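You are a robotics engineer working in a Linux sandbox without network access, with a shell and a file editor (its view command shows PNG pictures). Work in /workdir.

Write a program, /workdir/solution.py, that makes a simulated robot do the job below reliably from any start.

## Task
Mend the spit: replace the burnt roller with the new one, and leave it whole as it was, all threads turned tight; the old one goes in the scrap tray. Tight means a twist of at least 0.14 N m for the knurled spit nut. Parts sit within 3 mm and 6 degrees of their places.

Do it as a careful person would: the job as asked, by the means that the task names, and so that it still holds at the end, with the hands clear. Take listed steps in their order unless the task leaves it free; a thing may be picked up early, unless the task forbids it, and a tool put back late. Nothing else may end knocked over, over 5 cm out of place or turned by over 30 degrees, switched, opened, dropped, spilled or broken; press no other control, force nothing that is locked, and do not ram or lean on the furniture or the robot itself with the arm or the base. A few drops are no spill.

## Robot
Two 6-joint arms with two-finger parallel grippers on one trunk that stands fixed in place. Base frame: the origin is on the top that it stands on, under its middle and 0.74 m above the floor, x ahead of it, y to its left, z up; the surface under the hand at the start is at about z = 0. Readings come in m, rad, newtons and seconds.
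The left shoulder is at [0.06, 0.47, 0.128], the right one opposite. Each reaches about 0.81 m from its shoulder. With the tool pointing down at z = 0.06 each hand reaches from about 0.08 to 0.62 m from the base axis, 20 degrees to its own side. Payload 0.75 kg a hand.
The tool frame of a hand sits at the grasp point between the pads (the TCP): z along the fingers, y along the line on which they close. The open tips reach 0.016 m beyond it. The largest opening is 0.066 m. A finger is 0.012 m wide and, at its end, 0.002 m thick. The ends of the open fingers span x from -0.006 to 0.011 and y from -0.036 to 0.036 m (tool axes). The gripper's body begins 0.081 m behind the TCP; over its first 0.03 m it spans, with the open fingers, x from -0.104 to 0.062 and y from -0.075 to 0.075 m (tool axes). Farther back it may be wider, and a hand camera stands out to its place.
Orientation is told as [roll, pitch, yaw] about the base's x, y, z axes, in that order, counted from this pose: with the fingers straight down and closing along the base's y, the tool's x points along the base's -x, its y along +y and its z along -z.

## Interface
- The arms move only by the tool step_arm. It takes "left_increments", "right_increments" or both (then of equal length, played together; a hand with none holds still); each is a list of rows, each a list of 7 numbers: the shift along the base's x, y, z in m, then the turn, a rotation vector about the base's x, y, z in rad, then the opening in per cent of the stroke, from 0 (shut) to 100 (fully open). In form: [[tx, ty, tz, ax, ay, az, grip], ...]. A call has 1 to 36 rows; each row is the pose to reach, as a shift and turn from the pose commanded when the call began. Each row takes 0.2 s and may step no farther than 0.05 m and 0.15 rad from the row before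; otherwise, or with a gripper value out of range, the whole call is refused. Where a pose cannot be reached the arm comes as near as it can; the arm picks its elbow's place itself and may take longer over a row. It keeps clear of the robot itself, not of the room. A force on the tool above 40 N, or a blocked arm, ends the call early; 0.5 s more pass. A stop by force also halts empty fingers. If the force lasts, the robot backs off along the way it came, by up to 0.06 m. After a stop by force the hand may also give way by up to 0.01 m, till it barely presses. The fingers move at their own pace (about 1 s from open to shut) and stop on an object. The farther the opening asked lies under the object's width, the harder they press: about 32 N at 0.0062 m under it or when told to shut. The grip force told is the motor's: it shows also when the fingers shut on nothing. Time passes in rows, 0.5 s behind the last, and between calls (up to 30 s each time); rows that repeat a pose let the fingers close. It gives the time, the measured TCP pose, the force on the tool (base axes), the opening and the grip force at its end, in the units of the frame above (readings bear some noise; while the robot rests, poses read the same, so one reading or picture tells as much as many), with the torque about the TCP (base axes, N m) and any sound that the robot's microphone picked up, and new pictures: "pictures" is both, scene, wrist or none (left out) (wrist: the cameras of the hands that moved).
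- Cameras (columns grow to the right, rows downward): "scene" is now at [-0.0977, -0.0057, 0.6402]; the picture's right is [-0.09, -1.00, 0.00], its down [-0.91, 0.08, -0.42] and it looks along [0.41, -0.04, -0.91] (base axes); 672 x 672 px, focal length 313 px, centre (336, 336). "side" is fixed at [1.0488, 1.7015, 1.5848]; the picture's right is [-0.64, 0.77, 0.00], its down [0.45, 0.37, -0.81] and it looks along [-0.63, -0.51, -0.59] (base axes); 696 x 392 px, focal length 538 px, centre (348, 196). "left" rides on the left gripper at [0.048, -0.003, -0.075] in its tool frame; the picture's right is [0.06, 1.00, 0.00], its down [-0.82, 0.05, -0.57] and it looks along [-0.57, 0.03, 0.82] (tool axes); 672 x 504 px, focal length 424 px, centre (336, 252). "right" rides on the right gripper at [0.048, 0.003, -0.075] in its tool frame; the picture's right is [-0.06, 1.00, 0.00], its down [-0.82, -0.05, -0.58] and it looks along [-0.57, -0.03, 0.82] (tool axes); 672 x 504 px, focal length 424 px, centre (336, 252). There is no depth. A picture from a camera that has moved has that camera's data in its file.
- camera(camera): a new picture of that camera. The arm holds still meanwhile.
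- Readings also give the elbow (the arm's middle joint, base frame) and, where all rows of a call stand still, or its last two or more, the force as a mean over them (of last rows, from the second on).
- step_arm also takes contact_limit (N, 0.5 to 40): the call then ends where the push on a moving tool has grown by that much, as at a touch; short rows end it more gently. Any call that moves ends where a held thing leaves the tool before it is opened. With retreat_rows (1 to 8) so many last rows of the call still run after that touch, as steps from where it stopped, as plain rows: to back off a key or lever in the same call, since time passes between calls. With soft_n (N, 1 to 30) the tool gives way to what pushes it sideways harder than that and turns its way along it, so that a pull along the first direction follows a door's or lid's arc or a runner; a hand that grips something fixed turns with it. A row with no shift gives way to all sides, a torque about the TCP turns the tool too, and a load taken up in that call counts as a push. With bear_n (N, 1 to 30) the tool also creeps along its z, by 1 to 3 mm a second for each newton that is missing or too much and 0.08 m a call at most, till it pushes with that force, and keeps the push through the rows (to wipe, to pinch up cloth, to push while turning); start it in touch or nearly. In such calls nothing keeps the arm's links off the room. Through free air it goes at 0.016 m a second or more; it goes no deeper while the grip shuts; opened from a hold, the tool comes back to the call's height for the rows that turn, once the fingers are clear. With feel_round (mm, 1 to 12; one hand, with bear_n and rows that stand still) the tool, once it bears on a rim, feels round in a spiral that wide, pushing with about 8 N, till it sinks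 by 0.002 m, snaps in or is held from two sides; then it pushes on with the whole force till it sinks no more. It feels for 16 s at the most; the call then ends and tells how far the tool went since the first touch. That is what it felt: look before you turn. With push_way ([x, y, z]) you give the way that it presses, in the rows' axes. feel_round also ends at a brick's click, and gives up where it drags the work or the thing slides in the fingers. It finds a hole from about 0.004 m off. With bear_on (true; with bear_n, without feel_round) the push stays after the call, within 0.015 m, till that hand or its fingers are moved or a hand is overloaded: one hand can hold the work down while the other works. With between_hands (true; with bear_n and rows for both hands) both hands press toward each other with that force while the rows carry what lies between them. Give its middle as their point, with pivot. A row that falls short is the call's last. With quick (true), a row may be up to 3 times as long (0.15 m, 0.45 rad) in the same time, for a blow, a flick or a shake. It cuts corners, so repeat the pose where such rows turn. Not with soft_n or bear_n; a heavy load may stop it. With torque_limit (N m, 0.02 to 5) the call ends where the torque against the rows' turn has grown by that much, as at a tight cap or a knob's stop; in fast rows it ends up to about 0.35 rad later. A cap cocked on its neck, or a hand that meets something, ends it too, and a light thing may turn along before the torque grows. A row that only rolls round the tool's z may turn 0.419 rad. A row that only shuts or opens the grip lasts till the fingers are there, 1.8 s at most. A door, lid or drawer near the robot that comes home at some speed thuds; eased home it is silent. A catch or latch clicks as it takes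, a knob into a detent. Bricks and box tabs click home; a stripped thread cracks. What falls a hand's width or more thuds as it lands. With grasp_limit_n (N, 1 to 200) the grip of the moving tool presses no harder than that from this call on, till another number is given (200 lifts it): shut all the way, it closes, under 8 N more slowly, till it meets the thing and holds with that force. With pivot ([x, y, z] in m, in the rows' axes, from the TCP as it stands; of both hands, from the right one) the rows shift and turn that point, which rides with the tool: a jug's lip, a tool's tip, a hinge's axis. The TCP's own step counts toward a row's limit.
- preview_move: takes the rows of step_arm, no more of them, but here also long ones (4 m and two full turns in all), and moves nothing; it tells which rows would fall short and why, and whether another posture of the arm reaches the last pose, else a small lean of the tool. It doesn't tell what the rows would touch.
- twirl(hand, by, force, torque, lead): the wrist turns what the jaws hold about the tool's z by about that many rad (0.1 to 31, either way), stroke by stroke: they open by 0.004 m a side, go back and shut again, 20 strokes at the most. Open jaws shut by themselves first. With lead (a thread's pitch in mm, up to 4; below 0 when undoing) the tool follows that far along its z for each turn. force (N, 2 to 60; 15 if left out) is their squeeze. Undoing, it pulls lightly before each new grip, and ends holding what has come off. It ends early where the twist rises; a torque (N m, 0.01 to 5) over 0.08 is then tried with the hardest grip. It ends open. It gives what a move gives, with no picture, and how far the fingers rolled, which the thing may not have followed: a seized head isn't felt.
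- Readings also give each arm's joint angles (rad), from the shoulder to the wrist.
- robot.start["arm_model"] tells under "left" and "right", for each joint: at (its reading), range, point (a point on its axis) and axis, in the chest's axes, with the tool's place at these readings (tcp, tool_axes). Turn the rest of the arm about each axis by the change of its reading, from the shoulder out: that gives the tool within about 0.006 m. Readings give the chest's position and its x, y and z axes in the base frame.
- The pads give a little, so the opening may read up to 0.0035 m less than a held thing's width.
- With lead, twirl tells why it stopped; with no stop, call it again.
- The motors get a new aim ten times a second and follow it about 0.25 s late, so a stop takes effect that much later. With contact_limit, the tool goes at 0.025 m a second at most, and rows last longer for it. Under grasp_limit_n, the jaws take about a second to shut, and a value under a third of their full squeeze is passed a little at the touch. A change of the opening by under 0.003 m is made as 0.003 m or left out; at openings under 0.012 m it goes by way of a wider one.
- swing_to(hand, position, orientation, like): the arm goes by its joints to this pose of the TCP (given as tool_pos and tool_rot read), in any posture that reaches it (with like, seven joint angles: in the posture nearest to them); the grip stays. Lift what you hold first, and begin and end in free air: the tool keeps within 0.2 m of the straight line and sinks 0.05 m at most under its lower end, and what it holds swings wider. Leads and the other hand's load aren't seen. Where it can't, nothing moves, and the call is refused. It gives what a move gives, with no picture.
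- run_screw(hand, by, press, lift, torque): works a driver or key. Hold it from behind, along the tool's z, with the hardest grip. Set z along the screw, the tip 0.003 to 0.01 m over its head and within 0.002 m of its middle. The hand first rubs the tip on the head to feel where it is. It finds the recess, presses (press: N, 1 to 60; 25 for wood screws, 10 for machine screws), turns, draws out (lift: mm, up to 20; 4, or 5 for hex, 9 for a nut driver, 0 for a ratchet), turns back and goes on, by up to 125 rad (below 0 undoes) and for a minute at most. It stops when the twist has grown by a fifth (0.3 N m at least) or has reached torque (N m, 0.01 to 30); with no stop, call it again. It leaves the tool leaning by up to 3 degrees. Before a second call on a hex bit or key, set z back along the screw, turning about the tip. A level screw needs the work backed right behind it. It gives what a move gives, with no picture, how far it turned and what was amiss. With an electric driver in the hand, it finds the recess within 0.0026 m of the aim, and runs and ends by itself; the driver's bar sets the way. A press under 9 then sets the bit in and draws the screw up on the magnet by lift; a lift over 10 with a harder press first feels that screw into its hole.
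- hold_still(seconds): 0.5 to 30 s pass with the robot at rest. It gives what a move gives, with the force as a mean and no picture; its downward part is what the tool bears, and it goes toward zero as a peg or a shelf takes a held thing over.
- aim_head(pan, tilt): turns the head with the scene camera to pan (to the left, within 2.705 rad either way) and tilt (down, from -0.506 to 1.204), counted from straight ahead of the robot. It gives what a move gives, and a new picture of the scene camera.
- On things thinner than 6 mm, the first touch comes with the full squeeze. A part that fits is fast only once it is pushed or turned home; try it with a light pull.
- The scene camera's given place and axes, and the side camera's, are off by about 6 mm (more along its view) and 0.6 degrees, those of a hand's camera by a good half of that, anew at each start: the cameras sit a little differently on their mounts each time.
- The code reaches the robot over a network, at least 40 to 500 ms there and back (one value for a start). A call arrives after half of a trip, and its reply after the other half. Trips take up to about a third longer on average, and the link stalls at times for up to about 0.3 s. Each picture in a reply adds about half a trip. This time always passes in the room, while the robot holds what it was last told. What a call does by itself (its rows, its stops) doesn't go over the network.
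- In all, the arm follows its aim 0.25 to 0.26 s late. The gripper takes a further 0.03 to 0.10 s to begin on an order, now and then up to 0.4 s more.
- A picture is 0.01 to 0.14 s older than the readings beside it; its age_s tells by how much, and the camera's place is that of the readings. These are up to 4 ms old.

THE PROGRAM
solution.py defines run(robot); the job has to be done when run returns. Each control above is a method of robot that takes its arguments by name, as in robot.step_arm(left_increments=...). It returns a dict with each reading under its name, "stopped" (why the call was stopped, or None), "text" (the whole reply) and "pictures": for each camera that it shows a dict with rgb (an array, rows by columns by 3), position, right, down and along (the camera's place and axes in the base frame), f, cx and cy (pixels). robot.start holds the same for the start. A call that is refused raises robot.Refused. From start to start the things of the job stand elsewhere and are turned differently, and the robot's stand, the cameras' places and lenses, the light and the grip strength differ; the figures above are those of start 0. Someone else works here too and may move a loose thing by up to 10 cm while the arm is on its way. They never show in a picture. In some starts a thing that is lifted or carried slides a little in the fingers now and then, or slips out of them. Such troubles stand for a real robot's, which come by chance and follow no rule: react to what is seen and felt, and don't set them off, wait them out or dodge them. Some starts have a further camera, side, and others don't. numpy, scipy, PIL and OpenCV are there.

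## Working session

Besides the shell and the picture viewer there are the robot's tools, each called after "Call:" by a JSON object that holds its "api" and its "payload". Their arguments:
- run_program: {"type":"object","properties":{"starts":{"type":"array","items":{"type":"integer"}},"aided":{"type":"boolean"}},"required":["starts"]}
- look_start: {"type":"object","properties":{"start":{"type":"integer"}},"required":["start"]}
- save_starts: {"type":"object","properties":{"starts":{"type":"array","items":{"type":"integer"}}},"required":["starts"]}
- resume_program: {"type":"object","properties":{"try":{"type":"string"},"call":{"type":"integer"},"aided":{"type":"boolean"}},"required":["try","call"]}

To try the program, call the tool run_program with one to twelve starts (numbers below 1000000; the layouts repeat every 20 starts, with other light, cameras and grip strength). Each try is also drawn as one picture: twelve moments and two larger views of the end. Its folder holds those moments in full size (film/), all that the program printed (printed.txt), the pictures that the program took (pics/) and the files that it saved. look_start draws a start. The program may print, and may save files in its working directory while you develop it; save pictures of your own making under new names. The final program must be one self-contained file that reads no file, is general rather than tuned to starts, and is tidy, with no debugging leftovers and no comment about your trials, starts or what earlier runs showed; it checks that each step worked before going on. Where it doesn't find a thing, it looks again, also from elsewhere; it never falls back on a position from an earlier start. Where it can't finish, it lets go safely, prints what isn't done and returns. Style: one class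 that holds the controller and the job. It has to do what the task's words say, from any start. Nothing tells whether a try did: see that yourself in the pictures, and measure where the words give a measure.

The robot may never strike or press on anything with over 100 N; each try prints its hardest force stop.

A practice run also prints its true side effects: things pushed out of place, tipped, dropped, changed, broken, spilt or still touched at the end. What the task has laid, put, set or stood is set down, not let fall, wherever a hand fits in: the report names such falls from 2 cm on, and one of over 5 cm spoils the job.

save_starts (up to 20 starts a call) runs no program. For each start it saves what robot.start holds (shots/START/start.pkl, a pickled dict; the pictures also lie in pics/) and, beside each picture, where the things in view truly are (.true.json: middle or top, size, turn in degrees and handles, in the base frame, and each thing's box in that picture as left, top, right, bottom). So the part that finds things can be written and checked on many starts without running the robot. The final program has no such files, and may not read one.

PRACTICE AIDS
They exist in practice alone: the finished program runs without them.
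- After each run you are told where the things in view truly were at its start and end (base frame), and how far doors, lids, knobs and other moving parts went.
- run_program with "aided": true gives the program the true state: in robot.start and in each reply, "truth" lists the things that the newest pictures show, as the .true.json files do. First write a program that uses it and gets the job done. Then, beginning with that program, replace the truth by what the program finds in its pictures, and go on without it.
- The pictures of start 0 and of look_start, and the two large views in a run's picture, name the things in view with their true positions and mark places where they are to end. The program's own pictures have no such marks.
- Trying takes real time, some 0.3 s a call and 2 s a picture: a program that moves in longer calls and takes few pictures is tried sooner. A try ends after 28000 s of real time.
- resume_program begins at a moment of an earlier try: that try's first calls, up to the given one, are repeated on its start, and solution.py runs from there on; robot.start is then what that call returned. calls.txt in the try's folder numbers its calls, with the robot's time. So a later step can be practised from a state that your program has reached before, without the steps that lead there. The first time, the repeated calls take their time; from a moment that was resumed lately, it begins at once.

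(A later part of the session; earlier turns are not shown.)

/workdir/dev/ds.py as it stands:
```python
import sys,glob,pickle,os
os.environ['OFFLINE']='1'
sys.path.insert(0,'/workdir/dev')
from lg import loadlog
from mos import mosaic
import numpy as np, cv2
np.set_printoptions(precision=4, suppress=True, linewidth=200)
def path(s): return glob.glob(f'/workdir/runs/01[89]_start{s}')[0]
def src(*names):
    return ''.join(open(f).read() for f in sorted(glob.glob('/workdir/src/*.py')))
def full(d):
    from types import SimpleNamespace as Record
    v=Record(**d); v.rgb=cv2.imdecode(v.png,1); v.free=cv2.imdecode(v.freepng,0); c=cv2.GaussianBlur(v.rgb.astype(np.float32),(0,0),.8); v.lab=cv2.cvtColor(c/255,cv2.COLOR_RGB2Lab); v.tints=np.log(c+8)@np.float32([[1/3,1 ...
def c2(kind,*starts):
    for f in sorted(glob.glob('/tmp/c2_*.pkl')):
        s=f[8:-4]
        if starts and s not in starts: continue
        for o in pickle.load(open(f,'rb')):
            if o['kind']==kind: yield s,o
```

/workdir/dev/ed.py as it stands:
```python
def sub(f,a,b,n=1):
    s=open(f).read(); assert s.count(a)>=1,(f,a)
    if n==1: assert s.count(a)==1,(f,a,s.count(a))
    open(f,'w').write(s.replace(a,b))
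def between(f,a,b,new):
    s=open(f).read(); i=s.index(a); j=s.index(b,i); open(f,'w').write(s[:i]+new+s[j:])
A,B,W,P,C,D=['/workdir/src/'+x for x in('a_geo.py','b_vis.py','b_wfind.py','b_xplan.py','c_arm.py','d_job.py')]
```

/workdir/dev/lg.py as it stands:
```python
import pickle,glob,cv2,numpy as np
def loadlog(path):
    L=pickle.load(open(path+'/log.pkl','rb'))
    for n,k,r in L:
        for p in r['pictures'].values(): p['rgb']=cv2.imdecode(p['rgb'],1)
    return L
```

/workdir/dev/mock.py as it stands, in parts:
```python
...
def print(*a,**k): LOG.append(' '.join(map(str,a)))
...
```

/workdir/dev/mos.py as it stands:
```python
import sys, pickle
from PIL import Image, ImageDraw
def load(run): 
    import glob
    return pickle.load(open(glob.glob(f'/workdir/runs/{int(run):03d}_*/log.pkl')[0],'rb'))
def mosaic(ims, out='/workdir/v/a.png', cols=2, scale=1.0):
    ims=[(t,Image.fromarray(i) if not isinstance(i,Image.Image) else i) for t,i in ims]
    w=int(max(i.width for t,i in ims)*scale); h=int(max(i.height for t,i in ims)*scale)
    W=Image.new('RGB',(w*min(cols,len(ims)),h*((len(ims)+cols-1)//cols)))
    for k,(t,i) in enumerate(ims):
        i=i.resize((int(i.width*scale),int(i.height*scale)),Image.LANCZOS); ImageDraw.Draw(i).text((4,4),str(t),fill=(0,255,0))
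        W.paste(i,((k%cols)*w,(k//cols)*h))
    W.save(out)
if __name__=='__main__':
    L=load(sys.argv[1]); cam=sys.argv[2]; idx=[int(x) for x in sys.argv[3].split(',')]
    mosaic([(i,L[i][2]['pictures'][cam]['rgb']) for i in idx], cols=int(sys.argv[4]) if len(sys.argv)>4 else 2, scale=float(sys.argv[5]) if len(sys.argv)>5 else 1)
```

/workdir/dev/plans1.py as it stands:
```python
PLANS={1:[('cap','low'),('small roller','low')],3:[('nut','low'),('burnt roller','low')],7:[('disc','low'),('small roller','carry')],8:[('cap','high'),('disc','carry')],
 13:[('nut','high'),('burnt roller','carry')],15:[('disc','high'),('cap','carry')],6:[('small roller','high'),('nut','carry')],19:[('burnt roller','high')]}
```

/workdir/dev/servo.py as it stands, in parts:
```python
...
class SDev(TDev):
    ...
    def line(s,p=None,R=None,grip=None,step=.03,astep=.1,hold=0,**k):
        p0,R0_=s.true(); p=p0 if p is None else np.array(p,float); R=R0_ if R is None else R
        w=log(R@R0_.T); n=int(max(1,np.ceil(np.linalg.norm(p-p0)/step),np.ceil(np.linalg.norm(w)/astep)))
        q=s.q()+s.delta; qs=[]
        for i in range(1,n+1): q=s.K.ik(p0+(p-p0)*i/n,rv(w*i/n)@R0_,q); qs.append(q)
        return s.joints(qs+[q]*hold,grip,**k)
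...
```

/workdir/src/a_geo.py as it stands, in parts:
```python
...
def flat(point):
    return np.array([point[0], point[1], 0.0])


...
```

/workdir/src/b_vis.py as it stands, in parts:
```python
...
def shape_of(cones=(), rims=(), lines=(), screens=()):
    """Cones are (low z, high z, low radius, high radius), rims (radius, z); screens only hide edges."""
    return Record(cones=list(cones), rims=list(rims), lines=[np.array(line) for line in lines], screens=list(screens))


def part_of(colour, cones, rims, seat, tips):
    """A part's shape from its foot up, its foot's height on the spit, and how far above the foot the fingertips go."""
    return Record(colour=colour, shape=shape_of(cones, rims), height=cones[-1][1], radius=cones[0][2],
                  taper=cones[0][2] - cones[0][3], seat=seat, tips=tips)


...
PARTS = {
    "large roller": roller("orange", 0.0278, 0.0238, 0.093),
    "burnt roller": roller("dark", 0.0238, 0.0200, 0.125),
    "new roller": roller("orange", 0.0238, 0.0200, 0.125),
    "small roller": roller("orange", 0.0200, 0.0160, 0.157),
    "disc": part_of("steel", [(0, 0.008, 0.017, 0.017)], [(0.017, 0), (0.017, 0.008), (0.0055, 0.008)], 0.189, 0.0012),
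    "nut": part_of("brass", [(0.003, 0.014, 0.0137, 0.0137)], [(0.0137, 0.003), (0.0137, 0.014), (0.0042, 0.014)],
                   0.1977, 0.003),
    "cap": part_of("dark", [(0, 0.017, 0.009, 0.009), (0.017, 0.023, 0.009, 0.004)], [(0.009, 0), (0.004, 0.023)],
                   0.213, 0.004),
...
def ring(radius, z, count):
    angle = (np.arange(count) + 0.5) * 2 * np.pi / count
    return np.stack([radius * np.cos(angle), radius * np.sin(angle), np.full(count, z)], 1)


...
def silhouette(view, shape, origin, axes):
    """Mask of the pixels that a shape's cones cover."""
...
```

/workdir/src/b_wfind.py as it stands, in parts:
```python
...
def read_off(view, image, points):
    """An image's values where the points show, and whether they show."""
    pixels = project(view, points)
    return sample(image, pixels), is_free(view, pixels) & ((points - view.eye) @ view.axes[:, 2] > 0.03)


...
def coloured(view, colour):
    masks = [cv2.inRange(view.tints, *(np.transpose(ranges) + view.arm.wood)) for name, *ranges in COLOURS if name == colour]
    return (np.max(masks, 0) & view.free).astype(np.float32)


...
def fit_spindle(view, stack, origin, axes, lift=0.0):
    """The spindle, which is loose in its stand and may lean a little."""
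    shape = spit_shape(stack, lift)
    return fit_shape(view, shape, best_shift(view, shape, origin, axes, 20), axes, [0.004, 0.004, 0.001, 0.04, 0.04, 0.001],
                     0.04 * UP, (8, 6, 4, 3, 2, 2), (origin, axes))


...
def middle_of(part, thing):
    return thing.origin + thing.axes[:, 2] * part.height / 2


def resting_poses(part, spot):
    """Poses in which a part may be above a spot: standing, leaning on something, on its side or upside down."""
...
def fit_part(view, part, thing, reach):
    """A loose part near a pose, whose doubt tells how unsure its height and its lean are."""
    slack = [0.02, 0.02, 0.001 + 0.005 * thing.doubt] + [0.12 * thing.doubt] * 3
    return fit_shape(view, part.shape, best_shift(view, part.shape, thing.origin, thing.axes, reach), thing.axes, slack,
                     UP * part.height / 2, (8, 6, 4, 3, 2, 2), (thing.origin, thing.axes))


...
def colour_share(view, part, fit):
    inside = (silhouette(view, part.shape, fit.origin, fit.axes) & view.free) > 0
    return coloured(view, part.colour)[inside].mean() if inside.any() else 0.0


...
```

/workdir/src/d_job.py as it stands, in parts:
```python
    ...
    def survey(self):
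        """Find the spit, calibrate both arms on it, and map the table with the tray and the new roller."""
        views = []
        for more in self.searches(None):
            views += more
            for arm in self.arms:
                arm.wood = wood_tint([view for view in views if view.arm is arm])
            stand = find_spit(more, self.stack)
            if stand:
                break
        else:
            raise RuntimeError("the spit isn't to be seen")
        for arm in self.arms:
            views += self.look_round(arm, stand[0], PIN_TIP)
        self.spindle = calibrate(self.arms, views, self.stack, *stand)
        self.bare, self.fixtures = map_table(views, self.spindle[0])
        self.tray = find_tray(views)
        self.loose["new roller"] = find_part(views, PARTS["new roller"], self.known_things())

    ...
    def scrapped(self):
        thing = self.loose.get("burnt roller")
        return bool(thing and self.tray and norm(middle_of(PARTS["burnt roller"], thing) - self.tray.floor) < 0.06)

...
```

View /workdir/v/a.png

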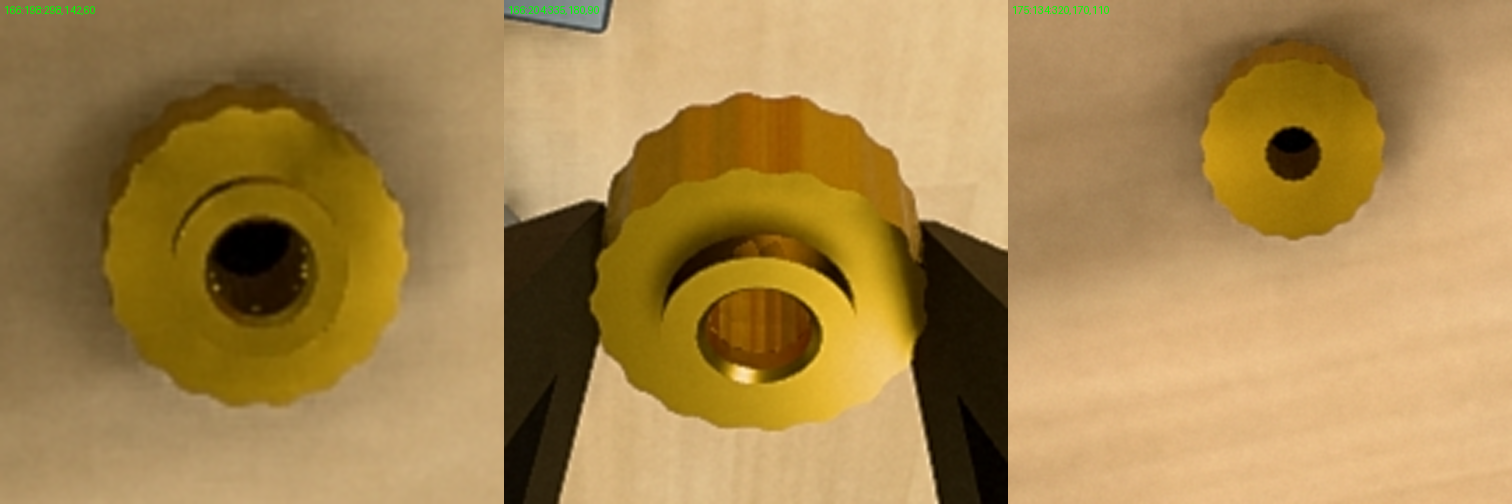

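```bash
cd /workdir/dev && cat > e44.py <<'EOF'
from ed import *
sub(A,'''    return Record(colour=colour, shape=shape_of(cones, rims), height=cones[-1][1], radius=cones[0][2],
                  taper=cones[0][2] - cones[0][3], seat=seat, tips=tips)
''','''    _, _, radius, top_radius = max(cones, key=lambda cone: cone[1] - cone[0])
    return Record(colour=colour, shape=shape_of(cones, rims), height=cones[-1][1], radius=radius,
                  taper=radius - top_radius, seat=seat, tips=tips)
''')
between(A,'    "nut": part_of(','    "cap": part_of(','''    "nut": part_of("brass", [(0, 0.003, 0.0075, 0.0075), (0.003, 0.014, 0.0137, 0.0137)],
                   [(0.005, 0), (0.0075, 0), (0.0137, 0.003), (0.0137, 0.014), (0.0042, 0.014)], 0.1977, 0.003),
''')
EOF
python e44.py; cat > t26.py <<'EOF'
from ds import *
exec(src()); import builtins; print=builtins.print
np.set_printoptions(precision=2)
for s,o in c2('part'):
    if o['name']!=sys.argv[1]: continue
    v=full(o['v']); part=PARTS[o['name']]; fit=fit_part(v,part,o['thing'],40); spot=flat(middle_of(part,fit))
    F=[fit_part(v,part,p,24) for p in resting_poses(part,spot)]
    up=max([f for f in F if f.axes[2,2]>.7],key=lambda f:f.evidence); dn=max([f for f in F if f.axes[2,2]<-.7] or [up],key=lambda f:f.evidence); ly=max([f for f in F if abs(f.axes[2,2])<.7],key=lambda f:f.evidence)
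    print(s,o['n'],*[f'{t} {f.evidence:5.1f} {f.score:.2f} z{middle_of(part,f)[2]*1e3:5.1f} |' for t,f in(('exp',fit),('up',up),('down',dn),('side',ly))],round(colour_share(v,part,fit),2))
EOF
python t26.py nut; cat > t27.py <<'EOF'
from ds import *
exec(src()); import builtins; print=builtins.print
for s,o in c2('spit'):
    if o['stack'][-1] not in('nut','cap'): continue
    v=full(o['v']); base=o['stack'][:5]; origin,axes=o['spindle']
    F=[fit_spindle(v,st,flat(origin),axes,o['lift']*(st[-1]=='nut')) for st in(base,base+['cap'])]; f=max(F,key=lambda f:f.evidence)
    marks=(np.array([ring(.007,.212+o['lift'],16),ring(.004,.222,16)]))@f.axes.T+f.origin
    sh,seen=read_off(v,coloured(v,'dark'),marks)
    print(s,o['n'],o['stack'][-1],o['held'],[round(f.evidence) for f in F],[f'{a[b].mean():.2f}/{b.mean():.2f}' for a,b in zip(sh,seen)],end=' ;; ' if o['n']%1 else '\n')
EOF
python t27.py 2>/dev/null | sort -k3,3 -k7,7 | column -c 200
```

```text
120 100 exp  25.1 0.76 z  7.5 | up  36.6 0.89 z  9.2 | down  26.9 0.85 z 11.8 | side  -7.1 0.36 z 11.6 | 0.1
120 260 exp  27.7 0.78 z  7.8 | up  36.7 0.88 z  8.7 | down  35.0 0.94 z 11.5 | side  -7.5 0.36 z 12.2 | 0.12
122 109 exp  33.1 0.85 z  7.2 | up  38.1 0.91 z  8.7 | down  32.8 0.94 z 11.3 | side  -8.7 0.32 z 14.2 | 0.85
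122 200 exp  37.6 0.90 z  7.4 | up  39.6 0.93 z  8.6 | down  28.9 0.87 z 11.1 | side  -9.1 0.36 z 14.0 | 0.85
125 107 exp  27.0 0.79 z  7.3 | up  32.4 0.86 z  9.0 | down  32.3 0.94 z 11.8 | side  -9.1 0.33 z 12.3 | 0.12
125 194 exp  29.0 0.81 z  7.5 | up  34.5 0.88 z  8.9 | down  30.4 0.90 z 11.4 | side  -2.6 0.42 z 12.1 | 0.11
126 103 exp  27.9 0.77 z  7.4 | up  39.8 0.91 z  8.4 | down  34.6 0.93 z 11.6 | side  -3.3 0.41 z 12.6 | 0.13
126 188 exp  24.3 0.73 z  7.6 | up  39.3 0.91 z  9.6 | down  34.0 0.93 z 12.3 | side  -4.3 0.40 z 14.1 | 0.14
132 100 exp  33.9 0.88 z  7.1 | up  33.9 0.88 z  8.4 | down  26.7 0.86 z 10.9 | side  -9.2 0.33 z 13.7 | 0.11
132 226 exp  33.1 0.85 z  7.1 | up  33.1 0.85 z  8.1 | down  26.4 0.84 z 10.1 | side  -5.0 0.39 z 14.2 | 0.26
134 102 exp  29.7 0.81 z  7.1 | up  41.2 0.94 z  8.9 | down  31.9 0.91 z 11.5 | side  -5.4 0.37 z 14.4 | 0.29
137 100 exp  25.0 0.76 z  7.3 | up  38.1 0.91 z  9.3 | down  32.8 0.94 z 12.1 | side -10.6 0.26 z 14.0 | 0.13
137 234 exp  30.3 0.80 z  7.4 | up  44.4 0.95 z  8.8 | down  28.7 0.84 z 12.2 | side  -8.0 0.35 z 11.4 | 0.15
138 97 exp  26.0 0.78 z  7.3 | up  37.0 0.91 z  8.3 | down  30.9 0.91 z 11.5 | side  -4.6 0.39 z 12.7 | 0.25
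138 214 exp  37.2 0.89 z  7.6 | up  35.7 0.87 z  9.1 | down  33.5 0.93 z 11.6 | side  -6.4 0.37 z 14.9 | 0.14
148 111 exp  31.4 0.86 z  7.3 | up  38.9 0.95 z  8.9 | down  31.7 0.94 z 11.8 | side  -8.5 0.36 z 13.8 | 0.84
148 194 exp  34.1 0.87 z  7.3 | up  38.1 0.91 z  8.5 | down  29.8 0.90 z 11.0 | side -11.0 0.31 z 11.9 | 0.84
161 120 exp  12.5 0.61 z  7.2 | up  12.6 0.60 z 10.4 | down  18.4 0.72 z 12.7 | side  -0.6 0.44 z 13.0 | 0.24
161 216 exp  12.7 0.60 z  7.4 | up  11.7 0.59 z  9.6 | down  20.5 0.74 z 11.2 | side  -2.1 0.41 z 13.8 | 0.33
163 146 exp  34.9 0.90 z  7.0 | up  36.9 0.92 z  8.1 | down  31.3 0.92 z 10.7 | side  -6.1 0.37 z 12.9 | 0.39
163 243 exp  30.9 0.85 z  7.0 | up  31.5 0.85 z  8.2 | down  27.3 0.86 z 11.2 | side  -4.5 0.40 z 13.2 | 0.3
167 102 exp  32.0 0.85 z  7.2 | up  34.5 0.88 z  9.6 | down  31.3 0.92 z 11.9 | side  -8.1 0.35 z 11.6 | 0.08
168 124 exp  13.9 0.63 z  7.0 | up   8.0 0.55 z  8.2 | down  20.3 0.76 z 10.5 | side   0.2 0.45 z 13.6 | 0.27
168 211 exp  14.7 0.63 z  7.0 | up   9.7 0.57 z  8.1 | down  20.0 0.74 z 10.2 | side   5.7 0.51 z 12.8 | 0.22
173 212 exp  39.3 0.91 z  7.5 | up  39.3 0.91 z  7.6 | down  33.7 0.91 z 10.3 | side  -3.3 0.41 z 13.2 | 0.9
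175 134 exp  39.6 0.93 z  7.1 | up  40.2 0.93 z  7.9 | down  32.9 0.93 z 10.7 | side -10.0 0.33 z 11.1 | 0.87
175 233 exp  37.3 0.88 z  7.1 | up  33.8 0.84 z  7.8 | down  33.1 0.90 z 10.3 | side -14.0 0.28 z 11.0 | 0.87
179 113 exp  30.1 0.82 z  7.1 | up  36.1 0.89 z  7.9 | down  27.4 0.85 z 10.9 | side  -5.1 0.36 z 14.4 | 0.35
179 211 exp  33.6 0.86 z  7.1 | up  32.8 0.84 z  8.1 | down  28.5 0.86 z 10.7 | side -12.3 0.30 z 13.0 | 0.85Traceback (most recent call last):
  File "/workdir/dev/e44.py", line 2, in <module>
    sub(A,'''    return Record(colour=colour, shape=shape_of(cones, rims), height=cones[-1][1], radius=cones[0][2],
    ~~~^^^^^^^^^^^^^^^^^^^^^^^^^^^^^^^^^^^^^^^^^^^^^^^^^^^^^^^^^^^^^^^^^^^^^^^^^^^^^^^^^^^^^^^^^^^^^^^^^^^^^^^^^^^^
                      taper=cones[0][2] - cones[0][3], seat=seat, tips=tips)
                      ^^^^^^^^^^^^^^^^^^^^^^^^^^^^^^^^^^^^^^^^^^^^^^^^^^^^^^
    ...<2 lines>...
                      taper=radius - top_radius, seat=seat, tips=tips)
                      ^^^^^^^^^^^^^^^^^^^^^^^^^^^^^^^^^^^^^^^^^^^^^^^^
    ''')
    ^^^^
  File "/workdir/dev/ed.py", line 2, in sub
    s=open(f).read(); assert s.count(a)>=1,(f,a)
                             ^^^^^^^^^^^^^
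AssertionError: ('/workdir/src/a_geo.py', '    return Record(colour=colour, shape=shape_of(cones, rims), height=cones[-1][1], radius=cones[0][2],\n                  taper=cones[0][2] - cones[0][3], seat=seat, tips=tips)\n')
bash: column: command not found
```

```bash
cd /workdir/dev && sed -i 's/sub(A,/sub(B,/; s/between(A,/between(B,/' e44.py && python e44.py; python t26.py nut | cut -c1-120; python t27.py | sort -k3,3 -k7,7 | paste - - - ; cat > t28.py <<'EOF'
from ds import *
exec(src()); import builtins; print=builtins.print
T={k:[] for k in PARTS}; T['wood']=[]
for s,o in c2('part'):
    v=full(o['v']); part=PARTS[o['name']]; fit=fit_part(v,part,o['thing'],40)
    if fit.score<.7: continue
    m=silhouette(v,part.shape,fit.origin,fit.axes); t=(v.tints-v.wood)
    x=t[(cv2.erode(m,np.ones((7,7)))&v.free)>0]; T[o['name']].append(x[::len(x)//150])
    if o['name']!='burnt roller':
        x=t[((cv2.dilate(m,np.ones((61,61)))-cv2.dilate(m,np.ones((9,9))))&v.free)>0]; T['wood'].append(x[::len(x)//100])
im=np.full((900,1600,3),255,np.uint8)
for k,c in(('wood',(0,160,0)),('nut',(0,190,230)),('small roller',(0,80,255)),('new roller',(0,0,200)),('disc',(255,100,0)),('cap',(0,0,0)),('burnt roller',(120,0,120))):
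    t=np.concatenate(T[k]); print(k,np.percentile(t,[2,10,50,90,98],axis=0).T.round(2).tolist())
    for b,r,y in t:
        im[np.clip(int(700-y*280),0,898):,np.clip(int(250+r*900),0,798):][:2,:2]=c; im[np.clip(int(700-y*280),0,898):,np.clip(int(1400+b*220),800,1598):][:2,:2]=c
for r in np.arange(-.2,.6,.1): cv2.line(im,(int(250+r*900),0),(int(250+r*900),900),(200,200,200),1); cv2.putText(im,f'{r:.1f}',(int(250+r*900),890),0,.5,(0,0,0))
for r in np.arange(-2.5,.9,.5): cv2.line(im,(int(1400+r*220),0),(int(1400+r*220),900),(200,200,200),1); cv2.putText(im,f'{r:.1f}',(int(1400+r*220),890),0,.5,(0,0,0))
for y in np.arange(-.5,2.5,.25): cv2.line(im,(0,int(700-y*280)),(1600,int(700-y*280)),(200,200,200),1); cv2.putText(im,f'{y:.2f}',(0,int(700-y*280)),0,.5,(0,0,0))
cv2.imwrite('/workdir/v/a.png',im)
EOF
python t28.py
```

```text
120 100 exp  25.1 0.76 z  7.5 | up  36.6 0.89 z  9.2 | down  11.2 0.55 z 12.1 | side -12.7 0.28 z 14.3 | 0.1
120 260 exp  27.7 0.78 z  7.8 | up  36.7 0.88 z  8.7 | down  17.9 0.60 z 11.5 | side -12.9 0.32 z 13.1 | 0.12
122 109 exp  33.1 0.85 z  7.2 | up  38.1 0.91 z  8.7 | down  14.6 0.58 z 11.2 | side  -9.8 0.37 z 14.6 | 0.85
122 200 exp  37.6 0.90 z  7.4 | up  39.6 0.93 z  8.6 | down  10.7 0.54 z 11.2 | side -11.3 0.34 z 13.3 | 0.85
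125 107 exp  27.0 0.79 z  7.3 | up  32.4 0.86 z  9.0 | down  11.5 0.55 z 11.5 | side -13.9 0.26 z 12.9 | 0.12
125 194 exp  29.0 0.81 z  7.5 | up  34.5 0.88 z  8.9 | down   9.6 0.54 z 11.3 | side  -9.1 0.36 z 13.6 | 0.11
126 103 exp  27.9 0.77 z  7.4 | up  39.8 0.91 z  8.4 | down  19.9 0.62 z 11.4 | side  -8.5 0.38 z 13.3 | 0.13
126 188 exp  24.3 0.73 z  7.6 | up  39.3 0.91 z  9.6 | down  17.8 0.60 z 12.4 | side -13.4 0.32 z 14.2 | 0.14
132 100 exp  33.9 0.88 z  7.1 | up  33.9 0.88 z  8.4 | down  10.9 0.55 z 11.1 | side  -7.6 0.38 z 11.9 | 0.11
132 226 exp  33.1 0.85 z  7.1 | up  33.1 0.85 z  8.1 | down   9.6 0.54 z 10.3 | side -15.4 0.30 z 12.0 | 0.26
134 102 exp  29.7 0.81 z  7.1 | up  41.2 0.94 z  8.9 | down  15.3 0.58 z 11.4 | side -11.2 0.30 z 13.3 | 0.29
137 100 exp  25.0 0.76 z  7.3 | up  38.1 0.91 z  9.3 | down  16.6 0.60 z 11.9 | side -13.5 0.31 z 13.4 | 0.13
137 234 exp  30.3 0.80 z  7.4 | up  44.4 0.95 z  8.8 | down  14.9 0.58 z 11.9 | side -15.0 0.30 z 11.8 | 0.15
138 97 exp  26.0 0.78 z  7.3 | up  37.0 0.91 z  8.3 | down  16.5 0.60 z 11.6 | side  -7.5 0.37 z 13.9 | 0.25
138 214 exp  37.2 0.89 z  7.6 | up  35.7 0.87 z  9.1 | down  19.3 0.62 z 11.6 | side  -9.4 0.36 z 13.6 | 0.14
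148 111 exp  31.4 0.86 z  7.3 | up  38.9 0.95 z  8.9 | down  13.9 0.58 z 11.9 | side -10.6 0.35 z 11.6 | 0.84
148 194 exp  34.1 0.87 z  7.3 | up  38.1 0.91 z  8.5 | down  12.2 0.56 z 11.2 | side -10.9 0.34 z 12.6 | 0.84
161 120 exp  12.5 0.61 z  7.2 | up  12.6 0.60 z 10.4 | down   4.6 0.49 z 12.9 | side   5.5 0.50 z 16.0 | 0.24
161 216 exp  12.7 0.60 z  7.4 | up  11.7 0.59 z  9.6 | down   4.3 0.49 z 11.4 | side   4.2 0.49 z 13.5 | 0.33
163 146 exp  34.9 0.90 z  7.0 | up  36.9 0.92 z  8.1 | down  13.4 0.57 z 10.7 | side -10.4 0.36 z 13.8 | 0.39
163 243 exp  30.9 0.85 z  7.0 | up  31.5 0.85 z  8.2 | down  11.0 0.55 z 10.7 | side  -9.8 0.32 z 13.2 | 0.3
167 102 exp  32.0 0.85 z  7.2 | up  34.5 0.88 z  9.6 | down  10.0 0.54 z 11.6 | side -12.9 0.29 z 14.5 | 0.08
168 124 exp  13.9 0.63 z  7.0 | up   8.0 0.55 z  8.2 | down   4.5 0.49 z 10.4 | side   3.2 0.48 z 14.7 | 0.27
168 211 exp  14.7 0.63 z  7.0 | up   9.7 0.57 z  8.1 | down   2.7 0.47 z 10.3 | side  -1.7 0.43 z 12.3 | 0.22
173 212 exp  39.3 0.91 z  7.5 | up  39.3 0.91 z  7.6 | down  14.5 0.57 z 10.5 | side -10.5 0.35 z 13.0 | 0.9
175 134 exp  39.6 0.93 z  7.1 | up  40.2 0.93 z  7.9 | down  15.7 0.59 z 10.8 | side -14.3 0.31 z 12.7 | 0.87
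175 233 exp  37.3 0.88 z  7.1 | up  33.8 0.84 z  7.8 | down  18.9 0.61 z 10.3 | side -16.3 0.28 z 11.2 | 0.87
179 113 exp  30.1 0.82 z  7.1 | up  36.1 0.89 z  7.9 | down  10.6 0.54 z 11.1 | side  -7.8 0.35 z 12.1 | 0.35
179 211 exp  33.6 0.86 z  7.1 | up  32.8 0.84 z  8.1 | down  10.8 0.54 z 11.0 | side -15.2 0.30 z 12.2 | 0.85
125 25 cap None [84, 100] ['0.71/1.00', '0.75/1.00']	173 26 cap None [80, 89] ['0.75/1.00', '0.69/1.00']	179 310 cap None [50, 69] ['0.77/1.00', '0.75/1.00']
120 24 cap None [4, 49] ['0.81/1.00', '1.00/1.00']	173 305 cap None [86, 102] ['0.83/1.00', '0.75/1.00']	132 25 cap None [76, 91] ['0.86/1.00', '0.74/1.00']
125 286 cap None [90, 107] ['0.87/1.00', '0.75/1.00']	163 338 cap None [59, 81] ['0.87/1.00', '0.73/1.00']	120 345 cap None [43, 60] ['0.88/1.00', '1.00/1.00']
132 309 cap None [75, 99] ['0.88/1.00', '0.75/1.00']	161 25 cap None [43, 68] ['0.89/1.00', '0.82/1.00']	137 26 cap None [53, 57] ['0.94/1.00', '1.00/1.00']
138 24 cap None [82, 99] ['0.95/1.00', '1.00/1.00']	137 321 cap None [56, 70] ['0.96/1.00', '1.00/1.00']	126 272 cap None [20, 29] ['0.97/1.00', '0.94/1.00']
148 282 cap None [74, 82] ['0.99/1.00', '1.00/1.00']	122 287 cap None [66, 78] ['1.00/1.00', '1.00/1.00']	122 29 cap None [59, 80] ['1.00/1.00', '1.00/1.00']
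126 25 cap None [46, 62] ['1.00/1.00', '1.00/1.00']	134 25 cap None [72, 73] ['1.00/1.00', '1.00/1.00']	138 301 cap None [39, 60] ['1.00/1.00', '1.00/1.00']
148 24 cap None [68, 79] ['1.00/1.00', '1.00/1.00']	163 29 cap None [55, 64] ['1.00/1.00', '1.00/1.00']	166 26 cap None [45, 63] ['1.00/1.00', '1.00/1.00']
167 25 cap None [79, 88] ['1.00/1.00', '1.00/1.00']	168 24 cap None [62, 73] ['1.00/1.00', '1.00/1.00']	175 26 cap None [54, 74] ['1.00/1.00', '0.81/1.00']
175 334 cap None [19, 44] ['1.00/1.00', '1.00/1.00']	179 25 cap None [62, 78] ['1.00/1.00', '1.00/1.00']	120 273 nut None [47, 18] ['0.00/1.00', '0.35/1.00']
120 274 nut None [52, 8] ['0.00/1.00', '0.49/1.00']	120 337 nut cap [44, 31] ['0.00/1.00', '0.09/1.00']	120 41 nut None [66, 50] ['0.00/1.00', '0.04/1.00']
122 215 nut None [55, 31] ['0.00/1.00', '0.35/1.00']	122 216 nut None [76, 30] ['0.00/1.00', '0.34/1.00']	122 269 nut None [78, 63] ['0.00/1.00', '0.08/1.00']
122 276 nut cap [51, 33] ['0.00/1.00', '0.00/1.00']	122 50 nut None [95, 86] ['0.00/1.00', '0.06/1.00']	125 208 nut None [80, 44] ['0.00/1.00', '0.31/1.00']
125 209 nut None [88, 46] ['0.00/1.00', '0.15/1.00']	125 269 nut None [110, 93] ['0.00/1.00', '0.11/1.00']	125 276 nut cap [59, 46] ['0.00/1.00', '0.07/1.00']
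125 42 nut None [102, 89] ['0.00/1.00', '0.00/1.00']	126 201 nut None [62, -13] ['0.00/1.00', '0.04/1.00']	126 202 nut None [38, -21] ['0.00/1.00', '0.10/1.00']
126 257 nut None [44, 37] ['0.00/1.00', '0.05/1.00']	126 264 nut cap [53, 37] ['0.00/1.00', '0.00/1.00']	126 42 nut None [60, 46] ['0.00/1.00', '0.06/1.00']
132 238 nut None [79, 17] ['0.00/1.00', '0.17/1.00']	132 239 nut None [90, 43] ['0.00/1.00', '0.24/1.00']	132 295 nut None [85, 69] ['0.00/1.00', '0.08/1.00']
132 302 nut cap [77, 62] ['0.00/1.00', '0.11/1.00']	132 42 nut None [84, 69] ['0.00/1.00', '0.08/1.00']	134 42 nut None [77, 65] ['0.00/1.00', '0.24/1.00']
137 249 nut None [51, 12] ['0.00/1.00', '0.49/1.00']	137 250 nut None [66, 20] ['0.00/1.00', '0.53/1.00']	137 306 nut None [71, 51] ['0.00/1.00', '0.18/1.00']
137 313 nut cap [70, 52] ['0.00/1.00', '0.06/1.00']	137 44 nut None [90, 77] ['0.00/1.00', '0.11/1.00']	138 230 nut None [59, 22] ['0.00/1.00', '0.54/1.00']
138 231 nut None [63, -3] ['0.00/1.00', '0.57/1.00']	138 284 nut None [76, 58] ['0.00/1.00', '0.29/1.00']	138 291 nut cap [60, 45] ['0.00/1.00', '0.04/1.00']
138 41 nut None [80, 63] ['0.00/1.00', '0.12/1.00']	148 206 nut None [75, 39] ['0.00/1.00', '0.29/1.00']	148 207 nut None [81, 40] ['0.00/1.00', '0.34/1.00']
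148 269 nut None [85, 67] ['0.00/1.00', '0.11/1.00']	148 275 nut cap [72, 62] ['0.00/1.00', '0.15/1.00']	148 43 nut None [110, 96] ['0.00/1.00', '0.00/1.00']
163 108 nut None [113, 70] ['0.00/1.00', '0.35/1.00']	163 121 nut None [106, 61] ['0.00/1.00', '0.50/1.00']	163 260 nut None [91, 36] ['0.00/1.00', '0.45/1.00']
163 261 nut None [98, 43] ['0.00/1.00', '0.45/1.00']	163 322 nut None [66, 53] ['0.00/1.00', '0.25/1.00']	163 329 nut cap [66, 58] ['0.00/1.00', '0.28/1.00']
163 47 nut None [96, 81] ['0.00/1.00', '0.18/1.00']	166 43 nut None [71, 54] ['0.00/1.00', '0.12/1.00']	167 42 nut None [97, 86] ['0.00/1.00', '0.18/1.00']
173 232 nut None [100, -16] ['0.00/1.00', '0.26/1.00']	173 234 nut None [92, 60] ['0.00/1.00', '0.16/1.00']	173 291 nut None [92, 76] ['0.00/1.00', '0.07/1.00']
173 298 nut cap [86, 68] ['0.00/1.00', '0.23/1.00']	173 43 nut None [110, 100] ['0.00/1.00', '0.15/1.00']	175 110 nut None [99, 51] ['0.00/1.00', '0.13/1.00']
175 246 nut None [75, 27] ['0.00/1.00', '0.11/1.00']	175 247 nut None [77, 27] ['0.00/1.00', '0.05/1.00']	175 304 nut None [75, 57] ['0.00/1.00', '0.07/1.00']
175 327 nut cap [75, 53] ['0.00/1.00', '0.00/1.00']	175 50 nut None [93, 85] ['0.00/1.00', '0.15/1.00']	179 228 nut None [72, 2] ['0.00/1.00', '0.33/1.00']
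179 229 nut None [79, 29] ['0.00/1.00', '0.39/1.00']	179 296 nut None [68, 59] ['0.00/1.00', '0.19/1.00']	179 302 nut cap [60, 51] ['0.00/1.00', '0.17/1.00']
179 43 nut None [89, 76] ['0.00/1.00', '0.20/1.00']	120 330 nut None [56, 47] ['0.06/1.00', '0.26/1.00']	168 224 nut None [56, 40] ['0.73/1.00', '1.00/1.00']
161 56 nut None [63, 72] ['0.84/1.00', '1.00/1.00']	161 289 nut None [48, 53] ['0.88/1.00', '1.00/1.00']	161 39 nut None [67, 71] ['0.89/1.00', '1.00/1.00']
168 39 nut None [91, 87] ['0.90/1.00', '1.00/1.00']	161 230 nut None [52, -3] ['0.94/1.00', '1.00/1.00']	168 225 nut None [52, 7] ['0.94/1.00', '1.00/1.00']
168 281 nut None [48, 56] ['0.94/1.00', '1.00/1.00']	161 229 nut None [53, 0] ['1.00/1.00', '1.00/1.00']	168 58 nut None [97, 91] ['1.00/1.00', '1.00/1.00']
wood [[-1.03, -0.58, -0.21, -0.02, 0.04], [-0.47, -0.02, 0.01, 0.05, 0.09], [-0.53, -0.02, 0.03, 0.12, 0.34]]
nut [[-2.01, -1.4, -0.34, 0.15, 0.23], [-0.19, -0.11, 0.07, 0.21, 0.35], [-0.24, -0.12, 0.63, 1.88, 2.02]]
small roller [[-2.54, -1.6, -0.75, -0.17, -0.06], [0.06, 0.08, 0.16, 0.29, 0.49], [0.08, 0.12, 0.38, 1.18, 1.31]]
new roller [[-2.05, -1.29, -0.56, -0.2, -0.11], [0.08, 0.09, 0.15, 0.26, 0.36], [0.09, 0.14, 0.34, 1.0, 1.21]]
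disc [[-1.02, -0.47, 0.2, 0.32, 0.36], [-0.22, -0.19, -0.17, -0.1, 0.06], [-0.34, -0.29, -0.25, -0.15, 0.24]]
cap [[-2.12, -1.97, -1.62, -0.85, -0.48], [-0.15, -0.11, 0.12, 0.18, 0.23], [-0.27, -0.23, 0.33, 0.73, 0.89]]
burnt roller [[-2.96, -2.41, -1.48, -1.06, -0.93], [-0.08, -0.03, 0.08, 0.5, 0.81], [-0.21, -0.1, 0.05, 0.42, 0.64]]
```

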